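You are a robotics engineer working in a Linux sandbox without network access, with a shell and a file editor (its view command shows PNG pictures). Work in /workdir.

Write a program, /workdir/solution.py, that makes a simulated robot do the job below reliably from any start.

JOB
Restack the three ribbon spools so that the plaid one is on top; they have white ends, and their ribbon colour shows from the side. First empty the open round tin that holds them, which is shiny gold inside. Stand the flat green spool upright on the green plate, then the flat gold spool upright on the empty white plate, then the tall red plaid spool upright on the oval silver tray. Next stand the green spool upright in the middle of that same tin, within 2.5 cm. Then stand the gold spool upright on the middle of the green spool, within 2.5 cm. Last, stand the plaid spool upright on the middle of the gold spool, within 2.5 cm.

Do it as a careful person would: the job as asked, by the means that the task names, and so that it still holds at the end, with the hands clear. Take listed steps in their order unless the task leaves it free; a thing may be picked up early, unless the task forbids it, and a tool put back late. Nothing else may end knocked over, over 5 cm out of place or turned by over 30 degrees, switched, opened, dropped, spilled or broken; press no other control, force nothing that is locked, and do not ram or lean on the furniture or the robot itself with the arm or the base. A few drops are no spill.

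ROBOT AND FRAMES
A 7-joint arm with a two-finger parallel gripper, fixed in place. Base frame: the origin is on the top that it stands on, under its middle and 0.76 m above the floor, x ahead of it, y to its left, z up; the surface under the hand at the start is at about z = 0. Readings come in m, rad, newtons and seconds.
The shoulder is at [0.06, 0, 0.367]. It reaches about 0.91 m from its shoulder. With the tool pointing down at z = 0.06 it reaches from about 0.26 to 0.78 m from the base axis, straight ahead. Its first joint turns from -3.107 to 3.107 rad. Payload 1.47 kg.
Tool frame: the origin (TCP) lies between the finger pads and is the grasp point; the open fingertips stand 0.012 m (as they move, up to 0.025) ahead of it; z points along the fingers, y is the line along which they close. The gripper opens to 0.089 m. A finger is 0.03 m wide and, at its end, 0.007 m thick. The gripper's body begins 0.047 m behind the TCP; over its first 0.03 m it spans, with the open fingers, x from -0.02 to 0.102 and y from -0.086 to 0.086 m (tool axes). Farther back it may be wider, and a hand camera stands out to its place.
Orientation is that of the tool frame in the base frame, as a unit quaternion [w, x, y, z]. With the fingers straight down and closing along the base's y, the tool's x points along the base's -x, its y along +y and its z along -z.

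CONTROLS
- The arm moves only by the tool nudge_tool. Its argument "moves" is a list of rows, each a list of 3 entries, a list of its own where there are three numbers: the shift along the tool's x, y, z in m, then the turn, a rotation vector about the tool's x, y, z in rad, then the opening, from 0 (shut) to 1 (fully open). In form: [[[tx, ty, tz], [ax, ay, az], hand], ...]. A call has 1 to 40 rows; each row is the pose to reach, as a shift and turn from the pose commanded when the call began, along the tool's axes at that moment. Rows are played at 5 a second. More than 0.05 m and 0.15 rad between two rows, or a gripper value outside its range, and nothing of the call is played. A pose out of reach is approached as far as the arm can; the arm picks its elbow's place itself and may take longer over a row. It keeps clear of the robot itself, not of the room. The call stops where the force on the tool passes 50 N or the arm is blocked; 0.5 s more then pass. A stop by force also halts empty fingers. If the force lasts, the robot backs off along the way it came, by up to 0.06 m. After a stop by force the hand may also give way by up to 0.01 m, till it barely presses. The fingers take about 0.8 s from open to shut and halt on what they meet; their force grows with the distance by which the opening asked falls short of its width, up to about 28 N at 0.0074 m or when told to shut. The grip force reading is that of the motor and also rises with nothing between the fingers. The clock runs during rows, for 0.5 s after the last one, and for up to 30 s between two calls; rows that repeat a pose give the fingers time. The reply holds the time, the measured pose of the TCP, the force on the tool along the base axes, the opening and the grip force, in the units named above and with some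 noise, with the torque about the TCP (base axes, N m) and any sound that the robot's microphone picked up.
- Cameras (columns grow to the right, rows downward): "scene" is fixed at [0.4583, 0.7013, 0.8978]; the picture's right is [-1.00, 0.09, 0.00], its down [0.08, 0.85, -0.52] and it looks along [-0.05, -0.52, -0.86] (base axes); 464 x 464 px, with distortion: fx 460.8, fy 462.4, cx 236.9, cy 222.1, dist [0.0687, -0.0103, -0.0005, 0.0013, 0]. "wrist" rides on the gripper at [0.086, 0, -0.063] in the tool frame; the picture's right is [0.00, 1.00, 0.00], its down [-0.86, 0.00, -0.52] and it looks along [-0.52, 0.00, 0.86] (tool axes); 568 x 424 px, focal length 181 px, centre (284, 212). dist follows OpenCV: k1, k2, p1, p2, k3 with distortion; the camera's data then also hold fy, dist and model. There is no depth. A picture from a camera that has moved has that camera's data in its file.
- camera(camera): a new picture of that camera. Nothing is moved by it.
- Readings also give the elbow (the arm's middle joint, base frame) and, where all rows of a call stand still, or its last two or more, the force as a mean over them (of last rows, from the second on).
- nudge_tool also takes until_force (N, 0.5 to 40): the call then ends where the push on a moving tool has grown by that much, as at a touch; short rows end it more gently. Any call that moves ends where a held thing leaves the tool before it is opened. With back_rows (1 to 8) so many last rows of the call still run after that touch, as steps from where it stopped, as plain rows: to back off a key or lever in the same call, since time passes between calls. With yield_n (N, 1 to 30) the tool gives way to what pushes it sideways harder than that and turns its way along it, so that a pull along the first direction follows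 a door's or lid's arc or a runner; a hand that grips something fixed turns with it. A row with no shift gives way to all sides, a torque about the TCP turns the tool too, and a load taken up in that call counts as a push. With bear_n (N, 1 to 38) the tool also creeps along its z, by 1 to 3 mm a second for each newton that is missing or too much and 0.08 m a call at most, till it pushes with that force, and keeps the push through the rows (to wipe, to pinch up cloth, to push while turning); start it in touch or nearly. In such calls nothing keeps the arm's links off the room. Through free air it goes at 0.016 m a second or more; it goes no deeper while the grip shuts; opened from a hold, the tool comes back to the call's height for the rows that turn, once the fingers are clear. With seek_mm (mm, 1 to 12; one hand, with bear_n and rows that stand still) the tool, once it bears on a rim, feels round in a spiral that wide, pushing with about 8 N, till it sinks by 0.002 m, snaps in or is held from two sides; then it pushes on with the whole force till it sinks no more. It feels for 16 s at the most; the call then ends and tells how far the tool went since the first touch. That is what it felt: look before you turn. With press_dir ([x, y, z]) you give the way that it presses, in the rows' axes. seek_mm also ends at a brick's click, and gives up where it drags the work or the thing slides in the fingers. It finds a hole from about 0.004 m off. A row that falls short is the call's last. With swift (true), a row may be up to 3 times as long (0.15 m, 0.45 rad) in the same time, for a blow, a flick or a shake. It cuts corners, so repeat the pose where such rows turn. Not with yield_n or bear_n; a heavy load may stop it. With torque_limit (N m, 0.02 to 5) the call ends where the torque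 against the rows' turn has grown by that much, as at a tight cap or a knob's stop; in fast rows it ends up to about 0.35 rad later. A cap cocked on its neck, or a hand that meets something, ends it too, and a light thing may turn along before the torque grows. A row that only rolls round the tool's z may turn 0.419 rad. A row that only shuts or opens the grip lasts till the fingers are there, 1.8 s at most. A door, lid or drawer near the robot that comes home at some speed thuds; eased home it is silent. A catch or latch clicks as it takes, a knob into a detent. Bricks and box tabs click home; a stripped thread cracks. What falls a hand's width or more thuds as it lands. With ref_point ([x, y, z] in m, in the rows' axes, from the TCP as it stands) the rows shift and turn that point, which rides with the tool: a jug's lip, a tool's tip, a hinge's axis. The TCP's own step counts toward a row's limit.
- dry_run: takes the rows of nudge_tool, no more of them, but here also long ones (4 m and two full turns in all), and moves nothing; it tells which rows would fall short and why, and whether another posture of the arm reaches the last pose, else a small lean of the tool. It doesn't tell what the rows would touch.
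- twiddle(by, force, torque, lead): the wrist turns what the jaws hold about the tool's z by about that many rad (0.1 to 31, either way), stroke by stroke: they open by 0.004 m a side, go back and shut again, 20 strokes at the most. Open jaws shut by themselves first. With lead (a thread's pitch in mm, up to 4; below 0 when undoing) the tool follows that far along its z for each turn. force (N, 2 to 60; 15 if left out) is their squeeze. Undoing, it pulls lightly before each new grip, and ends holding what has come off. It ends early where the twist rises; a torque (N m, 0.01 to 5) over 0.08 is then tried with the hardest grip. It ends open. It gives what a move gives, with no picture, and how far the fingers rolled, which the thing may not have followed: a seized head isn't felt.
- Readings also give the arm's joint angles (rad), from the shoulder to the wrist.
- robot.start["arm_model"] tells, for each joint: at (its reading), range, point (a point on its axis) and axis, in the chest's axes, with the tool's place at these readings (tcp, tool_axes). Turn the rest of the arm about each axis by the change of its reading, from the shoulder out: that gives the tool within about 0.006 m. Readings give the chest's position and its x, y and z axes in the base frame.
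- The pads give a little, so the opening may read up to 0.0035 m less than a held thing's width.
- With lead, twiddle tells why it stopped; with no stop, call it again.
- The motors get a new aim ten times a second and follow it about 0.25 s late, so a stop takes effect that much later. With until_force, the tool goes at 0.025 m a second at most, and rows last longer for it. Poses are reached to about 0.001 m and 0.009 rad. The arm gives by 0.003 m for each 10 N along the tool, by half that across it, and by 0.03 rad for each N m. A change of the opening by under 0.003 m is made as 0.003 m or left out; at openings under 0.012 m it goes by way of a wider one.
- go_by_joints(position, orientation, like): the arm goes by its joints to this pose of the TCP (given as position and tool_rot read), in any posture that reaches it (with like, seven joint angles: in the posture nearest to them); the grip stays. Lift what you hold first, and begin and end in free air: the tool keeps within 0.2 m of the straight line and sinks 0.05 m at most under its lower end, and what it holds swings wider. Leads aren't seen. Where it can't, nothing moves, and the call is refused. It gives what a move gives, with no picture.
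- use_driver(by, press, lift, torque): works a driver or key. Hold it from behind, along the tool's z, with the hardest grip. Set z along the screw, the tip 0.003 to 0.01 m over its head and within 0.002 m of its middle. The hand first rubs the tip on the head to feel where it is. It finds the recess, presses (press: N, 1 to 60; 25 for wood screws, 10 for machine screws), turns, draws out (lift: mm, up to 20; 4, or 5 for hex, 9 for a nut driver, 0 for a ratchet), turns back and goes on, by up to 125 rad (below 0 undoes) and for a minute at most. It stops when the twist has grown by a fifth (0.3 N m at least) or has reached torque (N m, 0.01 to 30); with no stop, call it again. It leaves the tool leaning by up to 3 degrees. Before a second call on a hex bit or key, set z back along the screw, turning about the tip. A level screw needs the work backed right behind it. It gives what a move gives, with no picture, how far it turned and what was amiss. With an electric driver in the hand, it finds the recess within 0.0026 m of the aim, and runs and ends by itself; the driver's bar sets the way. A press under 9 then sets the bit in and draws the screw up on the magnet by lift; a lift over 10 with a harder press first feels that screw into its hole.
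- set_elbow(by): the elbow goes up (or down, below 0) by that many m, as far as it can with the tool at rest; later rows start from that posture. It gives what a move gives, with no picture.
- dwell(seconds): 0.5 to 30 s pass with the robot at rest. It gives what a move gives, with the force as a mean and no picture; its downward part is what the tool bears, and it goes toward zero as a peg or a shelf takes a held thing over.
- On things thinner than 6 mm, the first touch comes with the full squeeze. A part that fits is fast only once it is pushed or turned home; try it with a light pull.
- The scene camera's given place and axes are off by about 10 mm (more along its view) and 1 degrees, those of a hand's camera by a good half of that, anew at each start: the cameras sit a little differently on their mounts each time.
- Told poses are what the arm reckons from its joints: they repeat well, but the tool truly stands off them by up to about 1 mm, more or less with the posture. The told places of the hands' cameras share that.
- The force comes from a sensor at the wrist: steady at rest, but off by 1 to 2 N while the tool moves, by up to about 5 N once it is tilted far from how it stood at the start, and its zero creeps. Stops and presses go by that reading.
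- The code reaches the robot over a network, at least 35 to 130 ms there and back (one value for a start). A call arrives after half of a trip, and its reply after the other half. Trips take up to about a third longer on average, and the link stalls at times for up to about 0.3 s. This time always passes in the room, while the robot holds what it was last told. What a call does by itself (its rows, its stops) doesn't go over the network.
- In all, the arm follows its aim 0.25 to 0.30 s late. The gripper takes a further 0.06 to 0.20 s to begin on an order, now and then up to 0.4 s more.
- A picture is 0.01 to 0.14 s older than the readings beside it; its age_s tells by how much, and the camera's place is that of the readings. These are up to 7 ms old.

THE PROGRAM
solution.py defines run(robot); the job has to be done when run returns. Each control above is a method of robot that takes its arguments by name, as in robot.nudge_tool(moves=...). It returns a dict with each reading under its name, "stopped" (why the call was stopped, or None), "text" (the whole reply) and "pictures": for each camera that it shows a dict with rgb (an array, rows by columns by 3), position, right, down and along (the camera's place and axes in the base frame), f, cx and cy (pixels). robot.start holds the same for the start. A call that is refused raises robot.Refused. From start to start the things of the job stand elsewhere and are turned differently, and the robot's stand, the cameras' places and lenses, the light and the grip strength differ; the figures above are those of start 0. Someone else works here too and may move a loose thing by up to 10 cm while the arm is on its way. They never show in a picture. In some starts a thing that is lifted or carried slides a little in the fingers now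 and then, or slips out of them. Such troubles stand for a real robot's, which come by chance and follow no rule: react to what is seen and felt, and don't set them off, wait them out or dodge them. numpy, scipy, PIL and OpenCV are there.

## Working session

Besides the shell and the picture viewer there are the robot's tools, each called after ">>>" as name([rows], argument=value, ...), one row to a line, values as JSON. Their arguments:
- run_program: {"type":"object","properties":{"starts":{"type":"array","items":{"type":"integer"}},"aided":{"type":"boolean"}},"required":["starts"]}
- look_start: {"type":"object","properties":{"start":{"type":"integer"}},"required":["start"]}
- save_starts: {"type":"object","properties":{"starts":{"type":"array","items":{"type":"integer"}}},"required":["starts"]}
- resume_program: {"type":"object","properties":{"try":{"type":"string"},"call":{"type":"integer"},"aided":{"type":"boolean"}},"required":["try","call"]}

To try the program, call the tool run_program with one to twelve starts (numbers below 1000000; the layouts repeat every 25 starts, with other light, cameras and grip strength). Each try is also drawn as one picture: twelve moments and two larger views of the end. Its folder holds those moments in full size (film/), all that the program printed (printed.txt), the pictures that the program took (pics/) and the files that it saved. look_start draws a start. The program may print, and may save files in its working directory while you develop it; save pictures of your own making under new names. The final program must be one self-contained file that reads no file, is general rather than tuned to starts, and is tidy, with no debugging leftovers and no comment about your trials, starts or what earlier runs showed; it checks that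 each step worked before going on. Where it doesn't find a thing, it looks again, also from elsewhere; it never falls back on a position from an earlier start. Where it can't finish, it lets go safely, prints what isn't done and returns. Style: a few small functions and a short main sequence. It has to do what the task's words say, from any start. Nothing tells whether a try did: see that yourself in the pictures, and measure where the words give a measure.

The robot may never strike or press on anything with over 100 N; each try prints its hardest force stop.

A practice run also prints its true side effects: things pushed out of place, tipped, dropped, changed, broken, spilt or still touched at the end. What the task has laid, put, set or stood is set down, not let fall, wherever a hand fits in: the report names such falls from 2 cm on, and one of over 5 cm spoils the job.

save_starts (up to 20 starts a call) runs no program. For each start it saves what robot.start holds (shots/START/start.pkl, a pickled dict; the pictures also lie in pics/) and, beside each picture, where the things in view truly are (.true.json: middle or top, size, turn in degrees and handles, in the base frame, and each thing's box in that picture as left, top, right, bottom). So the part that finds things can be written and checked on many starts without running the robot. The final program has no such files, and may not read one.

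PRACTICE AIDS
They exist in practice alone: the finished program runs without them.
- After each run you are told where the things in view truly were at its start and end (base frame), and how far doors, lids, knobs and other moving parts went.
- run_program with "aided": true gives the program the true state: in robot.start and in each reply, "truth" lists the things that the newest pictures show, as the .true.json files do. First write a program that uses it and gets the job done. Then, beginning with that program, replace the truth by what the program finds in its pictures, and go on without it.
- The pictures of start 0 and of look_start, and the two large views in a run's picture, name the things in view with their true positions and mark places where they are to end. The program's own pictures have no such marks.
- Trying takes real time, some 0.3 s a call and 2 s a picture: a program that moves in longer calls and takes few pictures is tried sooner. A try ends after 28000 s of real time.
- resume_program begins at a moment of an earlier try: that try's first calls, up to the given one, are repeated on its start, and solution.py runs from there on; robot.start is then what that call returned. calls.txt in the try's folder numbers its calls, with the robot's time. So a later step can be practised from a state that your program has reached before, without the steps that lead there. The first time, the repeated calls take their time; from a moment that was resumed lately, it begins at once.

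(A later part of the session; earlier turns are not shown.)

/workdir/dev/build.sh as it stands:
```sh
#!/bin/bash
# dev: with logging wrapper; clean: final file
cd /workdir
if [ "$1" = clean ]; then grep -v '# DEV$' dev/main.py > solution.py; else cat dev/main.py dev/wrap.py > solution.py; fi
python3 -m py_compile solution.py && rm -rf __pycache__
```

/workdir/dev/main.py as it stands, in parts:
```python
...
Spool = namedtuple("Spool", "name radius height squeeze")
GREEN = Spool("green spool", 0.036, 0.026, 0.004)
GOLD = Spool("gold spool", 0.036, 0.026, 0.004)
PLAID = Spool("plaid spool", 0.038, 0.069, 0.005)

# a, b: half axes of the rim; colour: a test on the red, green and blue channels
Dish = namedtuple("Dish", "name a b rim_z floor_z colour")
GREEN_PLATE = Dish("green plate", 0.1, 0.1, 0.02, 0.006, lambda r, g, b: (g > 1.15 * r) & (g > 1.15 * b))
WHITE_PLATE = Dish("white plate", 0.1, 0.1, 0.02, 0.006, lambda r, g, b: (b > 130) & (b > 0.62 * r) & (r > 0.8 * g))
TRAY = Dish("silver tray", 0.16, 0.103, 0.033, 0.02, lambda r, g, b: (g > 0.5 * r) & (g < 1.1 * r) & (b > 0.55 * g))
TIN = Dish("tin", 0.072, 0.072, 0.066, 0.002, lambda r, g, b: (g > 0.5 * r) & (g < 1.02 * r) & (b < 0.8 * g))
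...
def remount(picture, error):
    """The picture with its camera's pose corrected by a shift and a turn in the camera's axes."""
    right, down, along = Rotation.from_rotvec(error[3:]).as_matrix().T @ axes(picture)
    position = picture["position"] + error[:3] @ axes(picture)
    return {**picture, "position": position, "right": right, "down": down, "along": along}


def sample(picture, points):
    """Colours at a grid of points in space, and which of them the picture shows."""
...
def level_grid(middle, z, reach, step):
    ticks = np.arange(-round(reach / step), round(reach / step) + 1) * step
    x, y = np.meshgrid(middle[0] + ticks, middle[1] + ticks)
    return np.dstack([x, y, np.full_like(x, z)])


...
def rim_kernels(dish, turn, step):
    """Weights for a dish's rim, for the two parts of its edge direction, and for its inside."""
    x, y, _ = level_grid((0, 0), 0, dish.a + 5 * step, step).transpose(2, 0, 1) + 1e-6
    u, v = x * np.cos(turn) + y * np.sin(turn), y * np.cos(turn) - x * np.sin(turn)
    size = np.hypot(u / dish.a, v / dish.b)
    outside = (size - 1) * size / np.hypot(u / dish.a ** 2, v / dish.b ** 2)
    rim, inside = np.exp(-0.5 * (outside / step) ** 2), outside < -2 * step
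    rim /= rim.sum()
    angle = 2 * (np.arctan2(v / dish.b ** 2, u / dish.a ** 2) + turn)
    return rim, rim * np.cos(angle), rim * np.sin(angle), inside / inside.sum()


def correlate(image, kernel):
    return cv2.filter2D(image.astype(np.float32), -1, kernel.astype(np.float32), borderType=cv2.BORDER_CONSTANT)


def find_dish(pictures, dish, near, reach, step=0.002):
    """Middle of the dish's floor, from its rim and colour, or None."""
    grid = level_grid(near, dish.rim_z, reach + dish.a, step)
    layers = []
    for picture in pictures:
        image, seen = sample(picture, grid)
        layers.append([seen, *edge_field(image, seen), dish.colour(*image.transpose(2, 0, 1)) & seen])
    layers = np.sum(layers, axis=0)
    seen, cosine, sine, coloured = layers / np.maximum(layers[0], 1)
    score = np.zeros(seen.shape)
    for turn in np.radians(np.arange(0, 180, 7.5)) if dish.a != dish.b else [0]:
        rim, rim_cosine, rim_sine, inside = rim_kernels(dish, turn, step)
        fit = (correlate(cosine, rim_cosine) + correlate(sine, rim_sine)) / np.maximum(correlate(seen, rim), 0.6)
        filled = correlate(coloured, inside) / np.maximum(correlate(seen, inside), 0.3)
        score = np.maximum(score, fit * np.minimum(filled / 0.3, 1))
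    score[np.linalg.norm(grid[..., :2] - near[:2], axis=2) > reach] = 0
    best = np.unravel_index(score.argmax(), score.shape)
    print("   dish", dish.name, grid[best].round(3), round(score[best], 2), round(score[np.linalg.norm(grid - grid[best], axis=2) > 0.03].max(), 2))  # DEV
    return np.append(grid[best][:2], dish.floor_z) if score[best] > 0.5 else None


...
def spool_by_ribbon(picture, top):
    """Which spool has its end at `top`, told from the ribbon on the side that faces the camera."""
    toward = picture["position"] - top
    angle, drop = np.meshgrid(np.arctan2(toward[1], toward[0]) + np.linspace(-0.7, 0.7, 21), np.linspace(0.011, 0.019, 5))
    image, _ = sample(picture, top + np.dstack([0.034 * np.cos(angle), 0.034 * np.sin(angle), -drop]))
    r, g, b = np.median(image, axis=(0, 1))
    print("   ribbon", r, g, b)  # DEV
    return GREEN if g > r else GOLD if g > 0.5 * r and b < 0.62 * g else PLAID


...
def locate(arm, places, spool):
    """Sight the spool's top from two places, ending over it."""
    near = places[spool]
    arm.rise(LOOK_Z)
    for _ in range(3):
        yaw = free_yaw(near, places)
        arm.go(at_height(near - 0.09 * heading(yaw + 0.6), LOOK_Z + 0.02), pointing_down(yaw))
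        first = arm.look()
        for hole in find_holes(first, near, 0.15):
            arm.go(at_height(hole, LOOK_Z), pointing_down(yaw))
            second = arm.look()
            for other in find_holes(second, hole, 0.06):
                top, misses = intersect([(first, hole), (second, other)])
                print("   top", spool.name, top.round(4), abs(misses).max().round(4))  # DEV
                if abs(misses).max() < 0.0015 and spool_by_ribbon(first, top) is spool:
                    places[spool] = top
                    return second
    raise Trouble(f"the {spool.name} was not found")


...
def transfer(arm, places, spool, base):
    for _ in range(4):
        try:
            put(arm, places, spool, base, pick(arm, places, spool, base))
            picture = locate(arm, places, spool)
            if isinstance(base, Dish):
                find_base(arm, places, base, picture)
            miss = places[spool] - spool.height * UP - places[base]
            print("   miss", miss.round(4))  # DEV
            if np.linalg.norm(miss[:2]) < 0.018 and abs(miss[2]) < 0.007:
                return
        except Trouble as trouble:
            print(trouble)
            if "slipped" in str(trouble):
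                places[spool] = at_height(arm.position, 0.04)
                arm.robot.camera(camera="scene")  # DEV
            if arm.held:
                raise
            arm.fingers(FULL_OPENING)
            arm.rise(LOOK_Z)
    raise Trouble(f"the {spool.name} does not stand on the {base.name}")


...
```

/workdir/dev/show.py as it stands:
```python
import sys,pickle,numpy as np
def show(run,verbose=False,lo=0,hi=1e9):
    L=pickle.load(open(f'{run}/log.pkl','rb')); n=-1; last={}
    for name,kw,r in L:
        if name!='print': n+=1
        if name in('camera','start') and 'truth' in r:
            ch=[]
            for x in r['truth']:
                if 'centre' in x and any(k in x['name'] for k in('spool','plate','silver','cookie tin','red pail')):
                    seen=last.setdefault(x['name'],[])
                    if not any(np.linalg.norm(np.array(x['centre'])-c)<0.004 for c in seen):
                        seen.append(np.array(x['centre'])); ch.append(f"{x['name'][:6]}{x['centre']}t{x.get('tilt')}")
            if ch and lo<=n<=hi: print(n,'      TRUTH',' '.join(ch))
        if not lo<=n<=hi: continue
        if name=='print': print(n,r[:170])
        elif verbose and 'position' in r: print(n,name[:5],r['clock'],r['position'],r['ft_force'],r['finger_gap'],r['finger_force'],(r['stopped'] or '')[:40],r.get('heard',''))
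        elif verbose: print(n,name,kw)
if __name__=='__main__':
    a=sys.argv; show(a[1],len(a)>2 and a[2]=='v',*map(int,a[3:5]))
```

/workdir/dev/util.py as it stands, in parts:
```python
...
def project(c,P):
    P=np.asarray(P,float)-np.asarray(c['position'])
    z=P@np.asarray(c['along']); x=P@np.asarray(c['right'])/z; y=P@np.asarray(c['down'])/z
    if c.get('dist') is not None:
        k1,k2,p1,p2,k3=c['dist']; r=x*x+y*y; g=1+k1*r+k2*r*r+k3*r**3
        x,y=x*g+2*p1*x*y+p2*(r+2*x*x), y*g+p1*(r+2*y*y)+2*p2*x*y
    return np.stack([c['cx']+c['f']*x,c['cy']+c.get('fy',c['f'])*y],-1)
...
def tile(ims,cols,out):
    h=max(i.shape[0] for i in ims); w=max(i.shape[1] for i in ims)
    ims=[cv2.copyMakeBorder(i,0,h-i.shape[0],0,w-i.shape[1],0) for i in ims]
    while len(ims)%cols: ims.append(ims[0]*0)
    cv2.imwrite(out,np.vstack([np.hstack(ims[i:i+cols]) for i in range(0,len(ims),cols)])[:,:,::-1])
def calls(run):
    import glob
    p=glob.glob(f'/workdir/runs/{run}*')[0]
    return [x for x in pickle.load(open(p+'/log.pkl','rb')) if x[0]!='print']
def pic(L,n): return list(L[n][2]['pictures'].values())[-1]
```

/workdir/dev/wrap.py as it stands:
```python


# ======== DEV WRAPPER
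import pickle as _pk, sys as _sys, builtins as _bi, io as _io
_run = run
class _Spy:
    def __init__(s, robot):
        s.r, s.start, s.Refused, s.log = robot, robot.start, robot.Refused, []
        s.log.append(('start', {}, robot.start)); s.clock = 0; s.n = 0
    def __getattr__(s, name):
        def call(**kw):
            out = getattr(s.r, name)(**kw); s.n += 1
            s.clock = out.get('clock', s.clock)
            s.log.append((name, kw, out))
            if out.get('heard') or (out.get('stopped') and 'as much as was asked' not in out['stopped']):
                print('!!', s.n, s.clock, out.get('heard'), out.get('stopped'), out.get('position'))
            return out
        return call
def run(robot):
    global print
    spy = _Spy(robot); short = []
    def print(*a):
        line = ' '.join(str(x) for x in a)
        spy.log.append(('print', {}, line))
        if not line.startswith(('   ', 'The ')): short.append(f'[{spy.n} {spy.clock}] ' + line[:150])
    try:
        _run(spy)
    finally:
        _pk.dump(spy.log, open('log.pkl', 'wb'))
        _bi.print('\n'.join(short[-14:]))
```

View /workdir/dev/v.png

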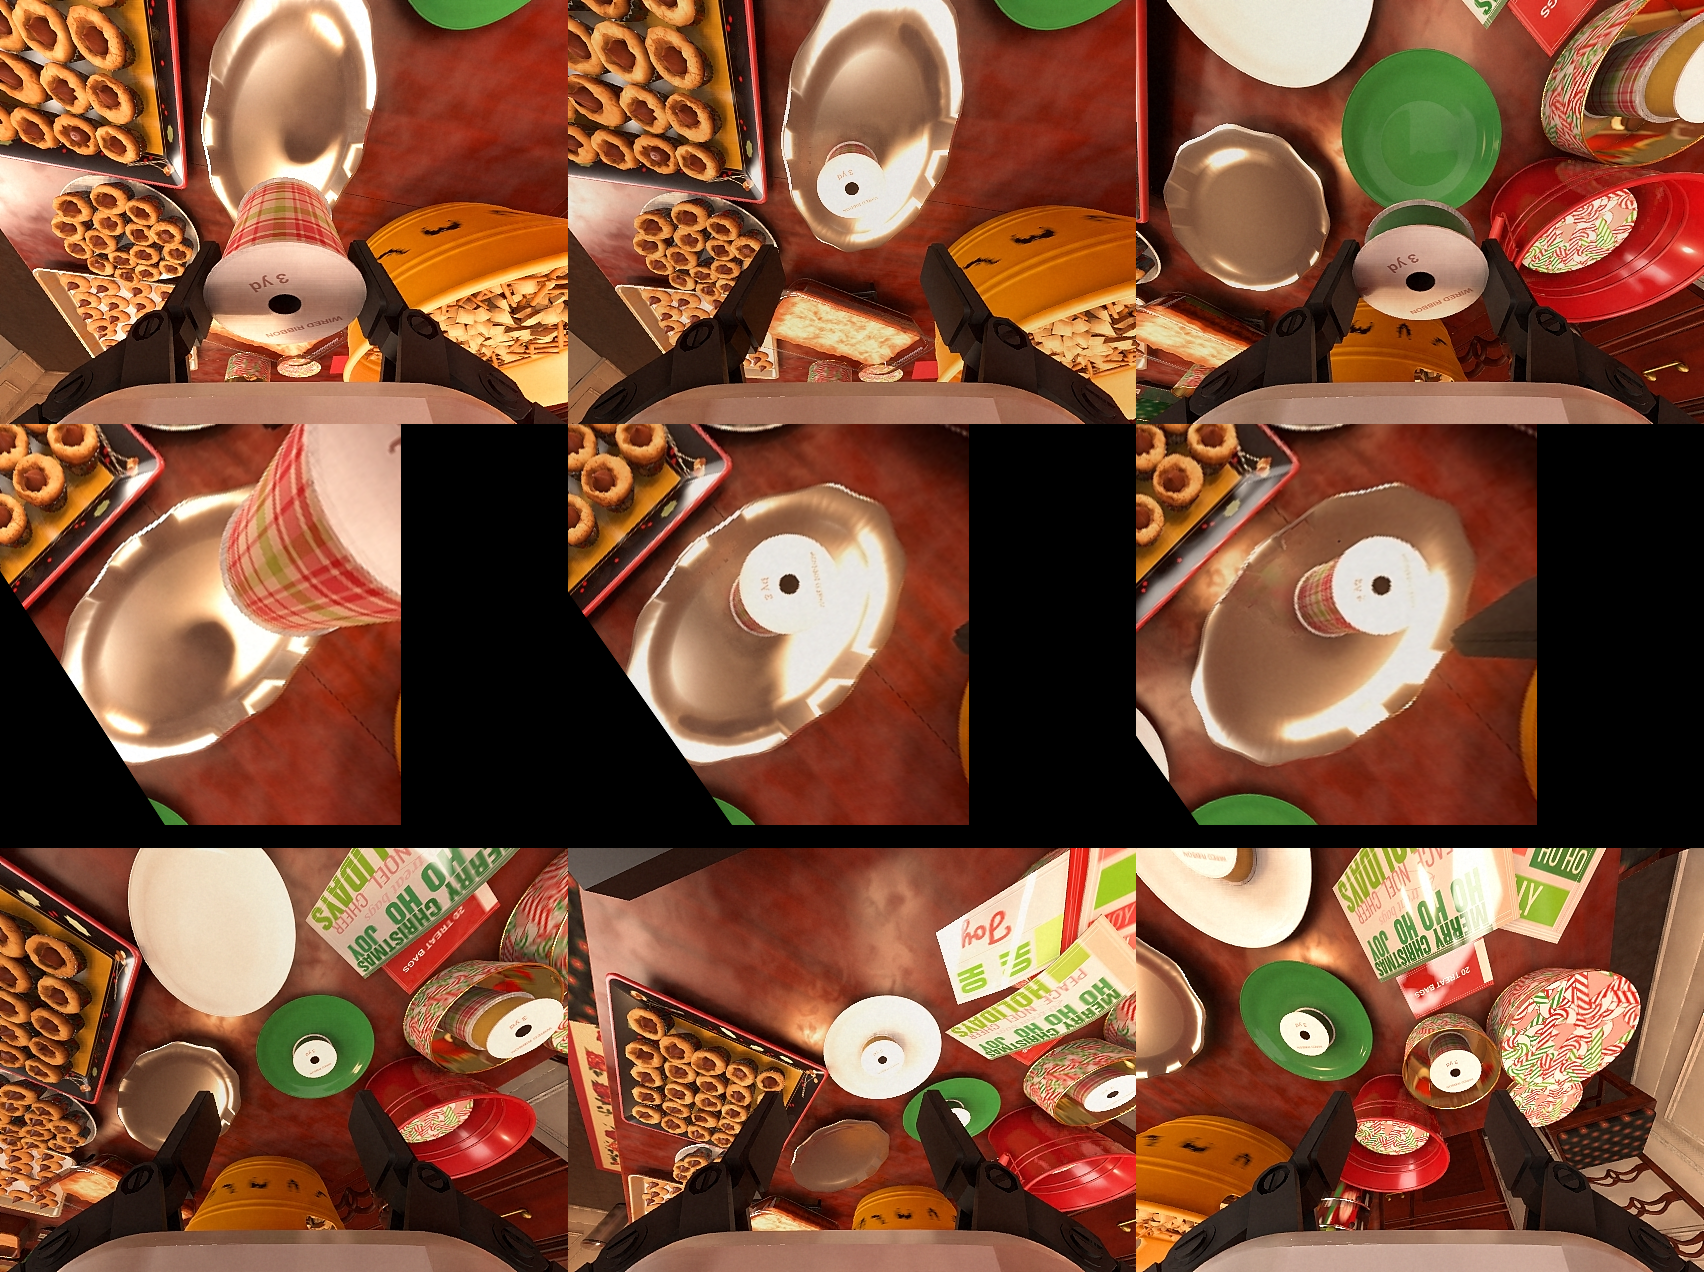

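```bash
cd /workdir/dev; python3 - <<'E'
from util import *
import main as m
L=calls('006'); err=np.array([-0.0001,0.004,0.0036,0.0007,0.0024,0.0055])
ims=[]
c=np.array([.658,-.092]); t=np.radians(-45); A=np.array([[np.cos(t),-np.sin(t)],[np.sin(t),np.cos(t)]])
for n in (94,92,35,3):
    p=m.remount(pic(L,n),err)
    u,v=np.meshgrid(np.arange(-.18,.18,.0005),np.arange(-.12,.12,.0005))
    P=np.dstack([np.dstack([u,v])@A.T+c,0*u+.034])
    im=m.sample(p,P)[0].astype(np.uint8).copy()
    ph=np.linspace(0,2*np.pi,240); k=1+0.018*np.cos(12*ph)
    for x,y in zip(.1595*k*np.cos(ph),.104*k*np.sin(ph)): cv2.circle(im,(int(360+x*2000),int(240+y*2000)),1,(0,255,0),-1)
    ims.append(im)
tile(ims,2,'v.png')
E
```

```text
(no output)
```

View /workdir/dev/v.png

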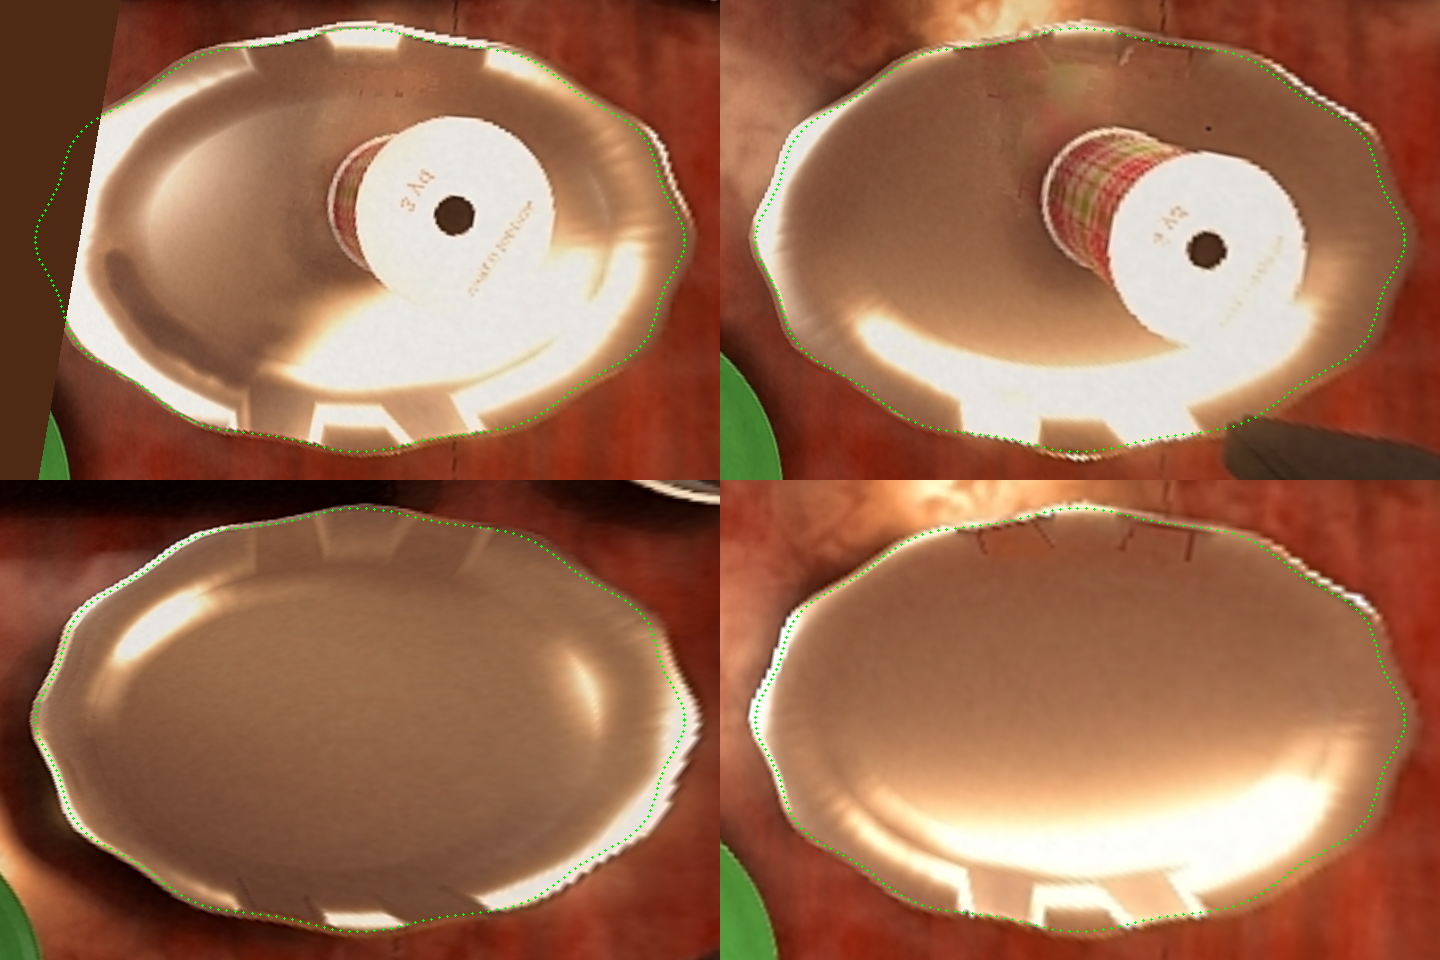

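```bash
cd /workdir/dev; python3 - <<'E'
s=open('main.py').read()
s=s.replace('''# a, b: half axes of the rim; colour: a test on the red, green and blue channels
Dish = namedtuple("Dish", "name a b rim_z floor_z colour")''','''# a, b: half axes of the rim; colour: a test on the red, green and blue channels; scallop: depth of 12 lobes
Dish = namedtuple("Dish", "name a b rim_z floor_z colour scallop", defaults=[0])''')
s=s.replace('''0.16, 0.103, 0.033, 0.02, lambda r, g, b: (g > 0.5 * r) & (g < 1.1 * r) & (b > 0.55 * g))''','''0.162, 0.1055, 0.034, 0.02, lambda r, g, b: (g > 0.5 * r) & (g < 1.1 * r) & (b > 0.55 * g), 0.016)''')
a=s.index("    x, y, _ = level_grid((0, 0), 0, dish.a + 5"); b=s.index("    return rim, rim * np.cos")
s=s[:a]+'''    x, y, _ = level_grid((0, 0), 0, dish.a + 5 * step, step).transpose(2, 0, 1)
    u, v = (x * np.cos(turn) + y * np.sin(turn)) / dish.a, (y * np.cos(turn) - x * np.sin(turn)) / dish.b
    size = np.hypot(u, v) / (1 + dish.scallop * np.cos(12 * np.arctan2(v, u)))
    dy, dx = np.gradient(size)
    outside = (size - 1) / (np.hypot(dx, dy) + 1e-9)
    rim, inside, angle = np.exp(-0.5 * outside ** 2), outside < -2, 2 * np.arctan2(dy, dx)
    rim /= rim.sum()
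'''+s[b:]
s=s.replace("np.arange(0, 180, 7.5)","np.arange(0, 180, 4)")
open('main.py','w').write(s)
E
python3 - <<'E'
import sys; sys.path.insert(0,'/workdir/dev')
from util import *
import main as m, time
L=calls('006'); err=np.array([-0.0001,0.004,0.0036,0.0007,0.0024,0.0055])
for n,h in ((83,-.25),(107,-.25),(94,None),(92,None),(35,-.15),(3,None)):
    p={**m.remount(pic(L,n),err),'holding':h}; t=time.time()
    m.find_dish([p],m.TRAY,np.array([.658,-.092,0]),0.13); 
print(time.time()-t)
for n,h in ((21,None),(26,None),(30,None),(50,None),(72,None),(74,None),(78,None),(35,-.15)):
    p={**m.remount(pic(L,n),err),'holding':h}
    m.find_dish([p],m.TIN,np.array([.544,.411,0]),0.13); m.find_dish([p],m.PAIL,np.array([.699,.364,0]),0.13); 
for n,top in ((30,[.5365,.4127,.124]),(54,[.5365,.4127,.098]),(78,[.5365,.4127,.072]),(102,[.6623,-.12,.09])):
    m.spool_by_ribbon(m.remount(pic(L,n),err),np.array(top))
E
```

```text
   dish silver tray [ 0.658 -0.114  0.034] 0.64 0.57
   dish silver tray [ 0.658 -0.114  0.034] 0.64 0.58
   dish silver tray [ 0.658 -0.094  0.034] 0.88 0.64
   dish silver tray [ 0.66  -0.094  0.034] 0.81 0.49
   dish silver tray [ 0.66  -0.094  0.034] 0.91 0.57
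   dish silver tray [ 0.66  -0.092  0.034] 0.86 0.45
0.9289586544036865
   dish tin [0.546 0.411 0.066] 0.7 0.28
   dish red pail [0.705 0.374 0.127] 0.68 0.34
   dish tin [0.542 0.409 0.066] 0.74 0.29
   dish red pail [0.705 0.372 0.127] 0.68 0.36
   dish tin [0.54  0.409 0.066] 0.6 0.32
   dish red pail [0.699 0.368 0.127] 0.42 0.31
   dish tin [0.542 0.409 0.066] 0.76 0.38
   dish red pail [0.703 0.372 0.127] 0.68 0.34
   dish tin [0.544 0.411 0.066] 0.75 0.48
   dish red pail [0.703 0.374 0.127] 0.79 0.39
   dish tin [0.542 0.409 0.066] 0.76 0.39
   dish red pail [0.697 0.364 0.127] 0.71 0.29
   dish tin [0.542 0.409 0.066] 0.6 0.36
   dish red pail [0.621 0.342 0.127] 0.12 0.1
   dish tin [0.546 0.409 0.066] 0.57 0.55
   dish red pail [0.697 0.366 0.127] 0.43 0.4
   ribbon 90.0 88.27344 50.325195
   ribbon 162.26758 104.771484 51.296875
   ribbon 146.85938 81.02344 61.335938
   ribbon 166.11719 81.63281 62.51758
```

```bash
cd /workdir/dev; python3 - <<'E'
from util import *
import main as m, time
L=calls('006'); err=np.array([-0.0001,0.004,0.0036,0.0007,0.0024,0.0055])
ims=[]
for n,top in ((30,[.5365,.4127,.124]),(54,[.5365,.4127,.098]),(78,[.5365,.4127,.072]),(24,[.5365,.4127,.124]),(44,[.5829,.1819,.033]),(68,[.3978,.0692,.033])):
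    p=m.remount(pic(L,n),err); top=np.array(top); tw=p['position']-top
    c=project(p,top); x0,y0=(c-[60,75]).astype(int)
    im=cv2.resize(p['rgb'][y0:y0+120,x0:x0+120],None,fx=5,fy=5,interpolation=cv2.INTER_CUBIC)
    for dr in (0.011,0.019):
      for a in np.arctan2(tw[1],tw[0])+np.linspace(-.7,.7,11):
        q=(project(p,top+[.034*np.cos(a),.034*np.sin(a),-dr])-[x0,y0]+.5)*5
        cv2.circle(im,tuple(q.astype(int)),2,(0,255,255),-1)
    ims.append(im)
tile(ims,3,'v.png')
E
```

```text
(no output)
```

View /workdir/dev/v.png

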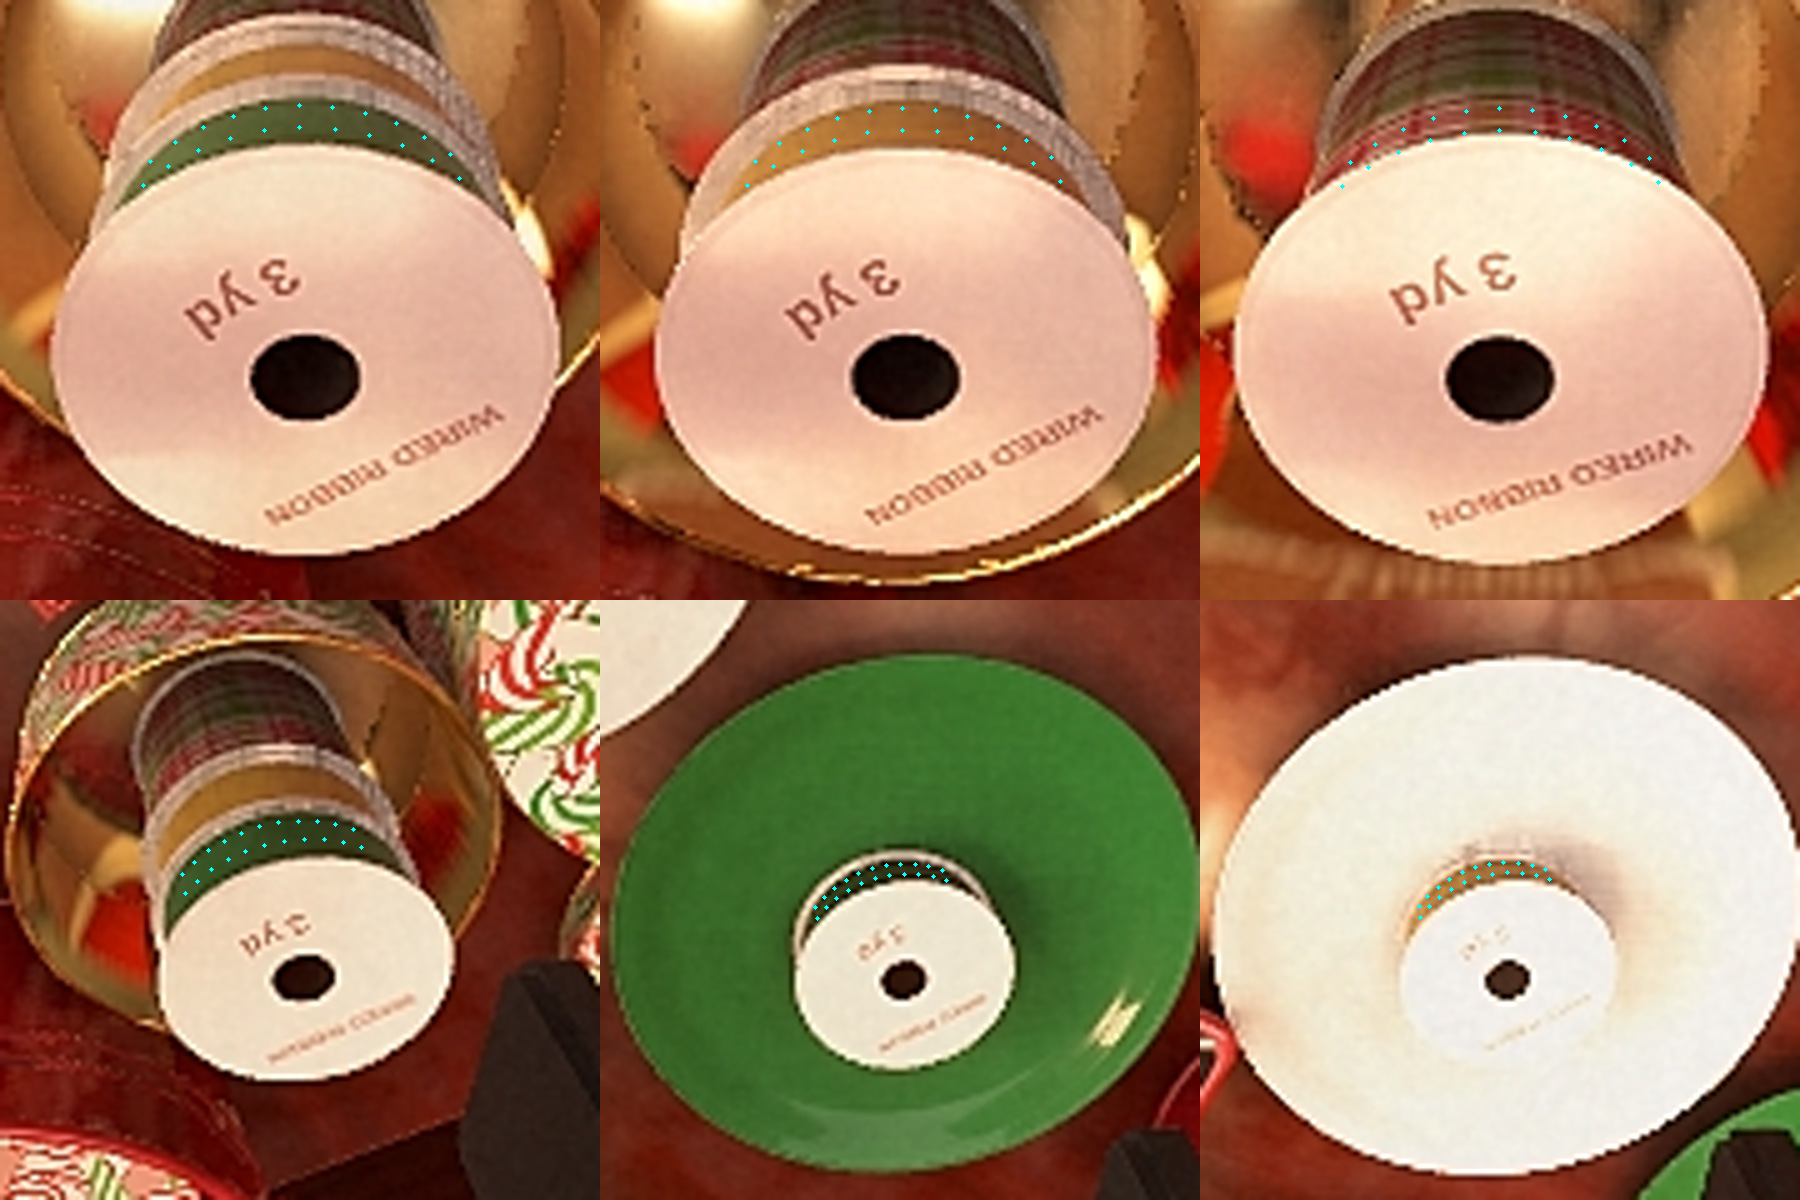

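```bash
cd /workdir/dev; python3 - <<'E'
s=open('main.py').read()
s=s.replace("np.maximum(correlate(seen, rim), 0.6)","np.maximum(correlate(seen, rim), 0.4)")
s=s.replace("return GREEN if g > r else GOLD if g > 0.5 * r and b < 0.62 * g else PLAID","return GREEN if g > 0.8 * r else GOLD if b < 0.64 * g else PLAID")
s=s.replace("if abs(misses).max() < 0.0015 and spool_by_ribbon(first, top) is spool:","if abs(misses).max() < 0.0015 and spool_by_ribbon(first, top):")
s=s.replace("if np.linalg.norm(miss[:2]) < 0.018 and","if np.linalg.norm(miss[:2]) < (0.018 if base in (TIN, GREEN, GOLD) else 0.04) and")
s=s.replace('GREEN = Spool("green spool", 0.036, 0.026, 0.004)','GREEN = Spool("green spool", 0.036, 0.026, 0.005)').replace('GOLD = Spool("gold spool", 0.036, 0.026, 0.004)','GOLD = Spool("gold spool", 0.036, 0.026, 0.005)')
s=s.replace("for _ in range(4):\n        try:\n            put","for _ in range(3):\n        try:\n            put")
open('main.py','w').write(s)
E
python3 - <<'E'
import sys; sys.path.insert(0,'/workdir/dev')
from util import *
import main as m, time
L=calls('006'); err=np.array([-0.0001,0.004,0.0036,0.0007,0.0024,0.0055])
for n,h in ((83,-.25),(107,-.25),(94,None)):
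    p={**m.remount(pic(L,n),err),'holding':h}; t=time.time()
    m.find_dish([p],m.TRAY,np.array([.658,-.092,0]),0.13); 
E
./build.sh
```

```text
   dish silver tray [ 0.656 -0.094  0.034] 0.83 0.7
   dish silver tray [ 0.656 -0.094  0.034] 0.82 0.69
   dish silver tray [ 0.658 -0.094  0.034] 0.88 0.64
```

>>> run_program(starts=[2,4,5,6], aided=true)

```text
start 2: the program ran to its end; ended at 274 s after 176 calls; force stops 0; side effects: none; picture: runs/007_start2/film.png
truly, at the start (base frame, m): satin ribbon spool middle [0.501, 0.449, 0.11], turned -45.0 degrees; side plate middle [0.544, 0.219, 0.01], turned -45.0 degrees; satin ribbon spool middle [0.501, 0.449, 0.084], turned -45.0 degrees; side plate middle [0.361, 0.106, 0.01], turned -45.0 degrees; plaid ribbon spool middle [0.501, 0.449, 0.037], turned -45.0 degrees; silver tray middle [0.622, -0.056, 0.018], turned -45.0 degrees; Merry Christmas treat bag pack middle [0.338, 0.319, 0.045], its own corners [[0.234, 0.34, 0.07], [0.356, 0.221, 0.001], [0.437, 0.303, 0.001], [0.313, 0.423, 0.067]], 92% lying open; pail handle middle [0.648, 0.3, 0.078], turned to -0.0 degrees (shut 0.0, open 160.0); HO HO Joy treat bag pack middle [0.226, 0.302, 0.056], its own corners [[0.154, 0.384, 0.062], [0.208, 0.205, 0.017], [0.299, 0.223, 0.038], [0.246, 0.409, 0.061]], 100% lying open; large plain treat bag pack middle [0.206, 0.362, 0.06], its own corners [[0.123, 0.291, 0.041], [0.313, 0.326, 0.063], [0.293, 0.434, 0.062], [0.104, 0.399, 0.038]], 100% lying open; small plain treat bag pack middle [0.398, 0.391, 0.001], its own corners [[0.327, 0.41, 0.001], [0.422, 0.321, 0.001], [0.469, 0.372, 0.001], [0.374, 0.461, 0.001]], 100% lying open; patchwork treat bag pack middle [0.212,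 0.389, 0.062], its own corners [[0.112, 0.302, 0.047], [0.339, 0.344, 0.06], [0.315, 0.476, 0.061], [0.088, 0.435, 0.043]], 100% lying open; cookie tin middle [0.508, 0.446, 0.033], turned -5.0 degrees; lidless cookie tin middle [0.24, 0.354, 0.031], turned 155.0 degrees; tin lid middle [0.664, 0.4, 0.065], turned -45.0 degrees; red pail middle [0.664, 0.4, 0.064], turned -9.0 degrees
truly, at the end (base frame, m): satin ribbon spool middle [0.506, 0.444, 0.015], turned -34.0 degrees; side plate middle [0.544, 0.219, 0.01], turned -45.0 degrees; satin ribbon spool middle [0.505, 0.443, 0.041], turned -35.0 degrees; side plate middle [0.361, 0.106, 0.01], turned -45.0 degrees; plaid ribbon spool middle [0.505, 0.442, 0.089], turned -52.0 degrees; silver tray middle [0.622, -0.056, 0.018], turned -45.0 degrees; cookie tin middle [0.508, 0.446, 0.033], turned -5.0 degrees; tin lid middle [0.399, 0.56, 0.067], turned -35.0 degrees; tin lid middle [0.664, 0.4, 0.065], turned -45.0 degrees; pail handle middle [0.68, 0.5, 0.078], turned to -0.0 degrees (shut 0.0, open 160.0); red pail middle [0.664, 0.4, 0.064], turned -9.0 degrees; pail handle middle [0.648, 0.3, 0.078], turned to -0.0 degrees (shut 0.0, open 160.0); small plain treat bag pack middle [0.398, 0.391, 0.001], its own corners [[0.327, 0.41, 0.001], [0.422, 0.321, 0.001], [0.469, 0.372, 0.001], [0.374, 0.461, 0.001]], 100% lying open; large cookie tin middle [0.399, 0.56, 0.036], turned -35.0 degrees; small cookie tin middle [0.664, 0.4, 0.037], turned -45.0 degrees; Merry Christmas treat bag pack middle [0.338, 0.319, 0.045], its own corners [[0.234, 0.34, 0.07], [0.356, 0.221, 0.001], [0.437, 0.303, 0.001], [0.313, 0.423, 0.067]], 92% lying open
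truly, parts that move: pail handle turns from 0 (shut) to 160 (open) degrees: -0 at the start, -0 to -0 on the way, -0 at the end; pail handle turns from 0 (shut) to 160 (open) degrees: -0 at the start, -0 to -0 on the way, -0 at the end; pail handle turns from 0 (shut) to 160 (open) degrees: -0 at the start, -0 to -0 on the way, -0 at the end
[150 234.6] the fingers touched something beside the plaid spool

start 4: the program ran to its end; ended at 256 s after 166 calls; force stops 0; side effects: none; picture: runs/007_start4/film.png
truly, at the start (base frame, m): satin ribbon spool middle [0.466, 0.484, 0.11], turned -45.0 degrees; side plate middle [0.509, 0.255, 0.01], turned -45.0 degrees; satin ribbon spool middle [0.466, 0.484, 0.084], turned -45.0 degrees; side plate middle [0.325, 0.142, 0.01], turned -45.0 degrees; plaid ribbon spool middle [0.466, 0.484, 0.037], turned -45.0 degrees; silver tray middle [0.587, -0.021, 0.018], turned -45.0 degrees; open tin top [0.473, 0.482, 0.004], turned -5.0 degrees; cookie cup middle [0.395, -0.123, 0.031], turned -36.0 degrees; cookie cup middle [0.433, -0.161, 0.03], turned -163.0 degrees; cookie cup middle [0.36, -0.085, 0.028], turned 167.0 degrees; cookie cup middle [0.466, -0.201, 0.031], turned -74.0 degrees; cookie cup middle [0.362, -0.16, 0.031], turned -167.0 degrees; cookie cup middle [0.317, -0.06, 0.028], turned 107.0 degrees; cookie cup middle [0.397, -0.195, 0.028], turned 43.0 degrees; cookie cup middle [0.326, -0.128, 0.029], turned -86.0 degrees; cookie cup middle [0.546, -0.26, 0.036], turned -169.0 degrees
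truly, at the end (base frame, m): satin ribbon spool middle [0.472, 0.48, 0.015], turned -39.0 degrees; side plate middle [0.509, 0.255, 0.01], turned -45.0 degrees; satin ribbon spool middle [0.472, 0.478, 0.041], turned -41.0 degrees; side plate middle [0.325, 0.142, 0.01], turned -45.0 degrees; plaid ribbon spool middle [0.471, 0.476, 0.089], turned -56.0 degrees; silver tray middle [0.587, -0.021, 0.018], turned -45.0 degrees; cookie tin middle [0.473, 0.482, 0.033], turned -5.0 degrees; tin lid middle [0.364, 0.595, 0.067], turned -35.0 degrees; tin lid middle [0.628, 0.435, 0.065], turned -45.0 degrees; pail handle middle [0.644, 0.535, 0.078], turned to -0.0 degrees (shut 0.0, open 160.0); red pail middle [0.628, 0.435, 0.064], turned -9.0 degrees; pail handle middle [0.613, 0.335, 0.078], turned to -0.0 degrees (shut 0.0, open 160.0); small plain treat bag pack middle [0.363, 0.427, 0.001], its own corners [[0.291, 0.445, 0.001], [0.386, 0.357, 0.001], [0.434, 0.408, 0.001], [0.339, 0.496, 0.001]], 100% lying open; large cookie tin middle [0.364, 0.595, 0.036], turned -35.0 degrees; Merry Christmas treat bag pack middle [0.302, 0.355, 0.045], its own corners [[0.198, 0.375, 0.07], [0.321, 0.256, 0.001], [0.401, 0.338, 0.001], [0.278, 0.458, 0.067]], 92% lying open; tin lid middle [0.497, 0.713, 0.008], turned -45.0 degrees
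truly, parts that move: pail handle turns from 0 (shut) to 160 (open) degrees: -0 at the start, -0 to -0 on the way, -0 at the end; pail handle turns from 0 (shut) to 160 (open) degrees: -0 at the start, -0 to -0 on the way, -0 at the end; pail handle turns from 0 (shut) to 160 (open) degrees: -0 at the start, -0 to -0 on the way, -0 at the end

start 5: the program ran to its end; ended at 250 s after 156 calls; force stops 0; side effects: spool is still touched; picture: runs/007_start5/film.png
truly, at the start (base frame, m): satin ribbon spool middle [0.501, 0.449, 0.11], turned -45.0 degrees; side plate middle [0.544, 0.219, 0.01], turned -45.0 degrees; satin ribbon spool middle [0.501, 0.449, 0.084], turned -45.0 degrees; side plate middle [0.361, 0.106, 0.01], turned -45.0 degrees; plaid ribbon spool middle [0.501, 0.449, 0.037], turned -45.0 degrees; silver tray middle [0.622, -0.056, 0.018], turned -45.0 degrees; patchwork treat bag pack middle [0.212, 0.389, 0.062], its own corners [[0.112, 0.302, 0.047], [0.339, 0.344, 0.06], [0.315, 0.476, 0.061], [0.088, 0.435, 0.043]], 100% lying open; large plain treat bag pack middle [0.206, 0.362, 0.06], its own corners [[0.123, 0.291, 0.041], [0.313, 0.326, 0.063], [0.293, 0.434, 0.062], [0.104, 0.399, 0.038]], 100% lying open; HO HO Joy treat bag pack middle [0.226, 0.302, 0.056], its own corners [[0.154, 0.384, 0.062], [0.208, 0.205, 0.017], [0.299, 0.223, 0.038], [0.246, 0.409, 0.061]], 100% lying open; lidless cookie tin middle [0.24, 0.354, 0.031], turned 155.0 degrees; Merry Christmas treat bag pack middle [0.338, 0.319, 0.045], its own corners [[0.234, 0.34, 0.07], [0.356, 0.221, 0.001], [0.437, 0.303, 0.001], [0.313, 0.423, 0.067]], 92% lying open; holly-print treat bag pack middle [0.057, 0.317, 0.004], its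 own corners [[0.002, 0.269, 0.017], [0.127, 0.292, 0.002], [0.114, 0.366, 0.002], [-0.011, 0.343, 0.017]], 100% lying open; tin lid middle [0.399, 0.56, 0.067], turned -35.0 degrees
truly, at the end (base frame, m): satin ribbon spool middle [0.506, 0.443, 0.015], turned -34.0 degrees; side plate middle [0.544, 0.219, 0.01], turned -45.0 degrees; satin ribbon spool middle [0.505, 0.441, 0.041], turned -34.0 degrees; side plate middle [0.361, 0.106, 0.01], turned -45.0 degrees; plaid ribbon spool middle [0.533, 0.448, 0.205], turned -53.0 degrees; silver tray middle [0.622, -0.056, 0.018], turned -45.0 degrees; open tin top [0.508, 0.446, 0.004], turned -5.0 degrees; cookie tin middle [0.508, 0.446, 0.033], turned -5.0 degrees; tin lid middle [0.664, 0.4, 0.065], turned -45.0 degrees; red pail middle [0.664, 0.4, 0.064], turned -9.0 degrees; tin lid middle [0.399, 0.56, 0.067], turned -35.0 degrees; pail handle middle [0.648, 0.3, 0.078], turned to -0.0 degrees (shut 0.0, open 160.0); large cookie tin middle [0.399, 0.56, 0.036], turned -35.0 degrees; small plain treat bag pack middle [0.398, 0.391, 0.001], its own corners [[0.327, 0.41, 0.001], [0.422, 0.321, 0.001], [0.469, 0.372, 0.001], [0.374, 0.461, 0.001]], 100% lying open; Merry Christmas treat bag pack middle [0.338, 0.319, 0.045], its own corners [[0.234, 0.34, 0.07], [0.356, 0.221, 0.001], [0.437, 0.303, 0.001], [0.313, 0.423, 0.067]], 92% lying open; green-ribboned little pail middle [0.819, 0.358, 0.2], turned -22.0 degrees
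truly, parts that move: pail handle turns from 0 (shut) to 160 (open) degrees: -0 at the start, -0 to -0 on the way, -0 at the end; pail handle turns from 0 (shut) to 160 (open) degrees: -0 at the start, -0 to -0 on the way, -0 at the end; pail handle turns from 0 (shut) to 160 (open) degrees: -0 at the start, -0 to -0 on the way, -0 at the end
[156 249.8] the gold spool was not found
[156 249.8] Not done: the gold spool was not found

start 6: the program ran to its end; ended at 254 s after 166 calls; force stops 0; side effects: none; picture: runs/007_start6/film.png
truly, at the start (base frame, m): satin ribbon spool middle [0.537, 0.414, 0.11], turned -45.0 degrees; side plate middle [0.58, 0.184, 0.01], turned -45.0 degrees; satin ribbon spool middle [0.537, 0.414, 0.084], turned -45.0 degrees; side plate middle [0.396, 0.071, 0.01], turned -45.0 degrees; plaid ribbon spool middle [0.537, 0.414, 0.037], turned -45.0 degrees; silver tray middle [0.658, -0.092, 0.018], turned -45.0 degrees; Merry Christmas treat bag pack middle [0.373, 0.284, 0.045], its own corners [[0.269, 0.305, 0.07], [0.391, 0.185, 0.001], [0.472, 0.267, 0.001], [0.349, 0.387, 0.067]], 92% lying open; HO HO Joy treat bag pack middle [0.262, 0.267, 0.056], its own corners [[0.189, 0.349, 0.062], [0.243, 0.17, 0.017], [0.334, 0.187, 0.038], [0.281, 0.374, 0.061]], 100% lying open; patchwork treat bag pack middle [0.248, 0.354, 0.062], its own corners [[0.147, 0.267, 0.047], [0.374, 0.308, 0.06], [0.351, 0.441, 0.061], [0.123, 0.4, 0.043]], 100% lying open; large plain treat bag pack middle [0.241, 0.327, 0.06], its own corners [[0.158, 0.255, 0.041], [0.349, 0.291, 0.063], [0.329, 0.399, 0.062], [0.139, 0.364, 0.038]], 100% lying open; small plain treat bag pack middle [0.433, 0.356, 0.001],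 its own corners [[0.362, 0.375, 0.001], [0.457, 0.286, 0.001], [0.505, 0.337, 0.001], [0.41, 0.426, 0.001]], 100% lying open; tin lid middle [0.435, 0.524, 0.067], turned -35.0 degrees; cookie tin middle [0.544, 0.411, 0.033], turned -5.0 degrees; large cookie tin middle [0.435, 0.524, 0.036], turned -35.0 degrees; holly-print treat bag pack middle [0.093, 0.282, 0.004], its own corners [[0.038, 0.234, 0.017], [0.163, 0.256, 0.002], [0.149, 0.33, 0.002], [0.024, 0.308, 0.017]], 100% lying open; pail handle middle [0.683, 0.264, 0.078], turned to -0.0 degrees (shut 0.0, open 160.0)
truly, at the end (base frame, m): satin ribbon spool middle [0.542, 0.409, 0.015], turned -37.0 degrees; side plate middle [0.58, 0.184, 0.01], turned -45.0 degrees; satin ribbon spool middle [0.542, 0.41, 0.041], turned -36.0 degrees; side plate middle [0.396, 0.071, 0.01], turned -45.0 degrees; plaid ribbon spool middle [0.541, 0.41, 0.089], turned -60.0 degrees; silver tray middle [0.658, -0.092, 0.018], turned -45.0 degrees; cookie tin middle [0.544, 0.411, 0.033], turned -5.0 degrees; tin lid middle [0.435, 0.524, 0.067], turned -35.0 degrees; tin lid middle [0.699, 0.364, 0.065], turned -45.0 degrees; pail handle middle [0.715, 0.465, 0.078], turned to -0.0 degrees (shut 0.0, open 160.0); red pail middle [0.699, 0.364, 0.064], turned -9.0 degrees; small plain treat bag pack middle [0.433, 0.356, 0.001], its own corners [[0.362, 0.375, 0.001], [0.457, 0.286, 0.001], [0.505, 0.337, 0.001], [0.41, 0.426, 0.001]], 100% lying open; large cookie tin middle [0.435, 0.524, 0.036], turned -35.0 degrees; pail handle middle [0.683, 0.264, 0.078], turned to -0.0 degrees (shut 0.0, open 160.0); small cookie tin middle [0.699, 0.364, 0.037], turned -45.0 degrees; Merry Christmas treat bag pack middle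 [0.373, 0.284, 0.045], its own corners [[0.269, 0.305, 0.07], [0.391, 0.185, 0.001], [0.472, 0.267, 0.001], [0.349, 0.387, 0.067]], 92% lying open
truly, parts that move: pail handle turns from 0 (shut) to 160 (open) degrees: -0 at the start, -0 to -0 on the way, -0 at the end; pail handle turns from 0 (shut) to 160 (open) degrees: -0 at the start, -0 to -0 on the way, -0 at the end; pail handle turns from 0 (shut) to 160 (open) degrees: -0 at the start, -0 to -0 on the way, -0 at the end
```

```bash
cd /workdir; python3 dev/show.py runs/007_start2 n 95 176 | cut -c1-130; echo; python3 dev/show.py runs/007_start5 n 140 176| cut -c1-130; for s in 2 4 5 6; do python3 dev/show.py runs/007_start$s | grep calib; done; cd dev; python3 - <<'E'
from util import *
L=calls('007_start5'); M=calls('007_start2')
n=[i for i,x in enumerate(M) if x[0]=='camera' and 140<i<156]; print(n)
tile([pic(L,156)['rgb']]+[pic(M,i)['rgb'] for i in n],3,'v.png')
E
```

```text
97    top green spool [0.547  0.22   0.0304] 0.0001
97    ribbon 77.0 75.375 39.96875
101    last look [array([0.54798436, 0.2199698 , 0.03039909])]
106       TRUTH satin [0.529, 0.459, 0.185]t0
106    dish tin [0.506 0.443 0.066] 0.72 0.29
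109       TRUTH satin [0.505, 0.443, 0.073]t0
110    touch True [ 0.     -0.0008 -0.0022]
115       TRUTH satin [0.505, 0.442, 0.015]t0
117    top green spool [0.5052 0.4419 0.0277] 0.0002
117    ribbon 61.09375 42.59375 23.458984
117    dish tin [0.508 0.445 0.066] 0.79 0.31
117    miss [-0.0025 -0.0028 -0.0003]
117 The green spool stands on the tin.
121    top gold spool [0.3616 0.106  0.0318] 0.0002
121    ribbon 182.6875 131.83887 76.65137
125    last look [array([0.36202965, 0.10584539, 0.03176171])]
130       TRUTH satin [0.53, 0.455, 0.184]t0
133       TRUTH satin [0.505, 0.441, 0.077]t0
134    touch True [-0.0001  0.0011 -0.0004]
139       TRUTH satin [0.504, 0.442, 0.041]t0
141    top gold spool [0.5052 0.4423 0.0528] 0.0002
141    ribbon 82.39258 52.48047 25.007812
141    miss [-0.0004  0.0004 -0.0009]
141 The gold spool stands on the green spool.
145    top plaid spool [ 0.6219 -0.0561  0.0881] 0.0002
145    ribbon 194.9502 103.14258 79.75
149       TRUTH plaid [0.604, -0.031, 0.054]t0
149    last look [array([ 0.60466431, -0.03172697,  0.08807509])]
150 the fingers touched something beside the plaid spool
156    top plaid spool [ 0.6033 -0.0315  0.0885] 0.0001
156    ribbon 195.74805 111.57715 88.765625
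160    last look [array([ 0.60382669, -0.03153519,  0.08849108])]
165       TRUTH plaid [0.534, 0.45, 0.205]t0
168       TRUTH plaid [0.505, 0.442, 0.117]t0
169    touch True [-0.0001  0.0004  0.002 ]
174       TRUTH plaid [0.505, 0.442, 0.089]t0
176    top plaid spool [0.5047 0.4414 0.1243] 0.0001
176    ribbon 203.52344 107.15625 87.512695
176    miss [-0.0003 -0.0003  0.0025]
176 The plaid spool stands on the gold spool.

141       TRUTH satin [0.505, 0.441, 0.041]t0
143    top gold spool [0.5054 0.4402 0.0517] 0.0
143    ribbon 78.171875 48.03125 21.654297
143    miss [-0.0004 -0.0015  0.0006]
143 The gold spool stands on the green spool.
147    top plaid spool [ 0.6183 -0.0592  0.0859] 0.0001
147    ribbon 213.4375 105.8584 84.375
151    last look [array([ 0.61999298, -0.05926987,  0.08590417])]
156       TRUTH plaid [0.533, 0.448, 0.205]t0
156 the gold spool was not found
156 Not done: the gold spool was not found
20    calib 7 [ 0.      0.005  -0.0036  0.0083  0.0074  0.0001] [0.5017 0.4487 0.124 ] [0.0002 0.0002 0.0002 0.0002 0.0001 0.0003 0.0003]
21    calib 7 [ 0.0018  0.0055  0.004  -0.0014  0.0018 -0.0065] [0.4672 0.4835 0.1236] [0.     0.0002 0.0001 0.0001 0.0001 0.0004 0.0002]
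22    calib 7 [-0.0024 -0.0026 -0.0055 -0.0005 -0.003   0.0077] [0.5011 0.4483 0.1229] [0.0001 0.0003 0.0001 0.     0.0001 0.0001 0.0002]
21    calib 7 [-0.0019  0.0017 -0.0023 -0.0119  0.005   0.0075] [0.5357 0.4144 0.1236] [0.0002 0.0001 0.0001 0.0001 0.     0.0002 0.0002]
[141, 143, 145, 149, 154]
```

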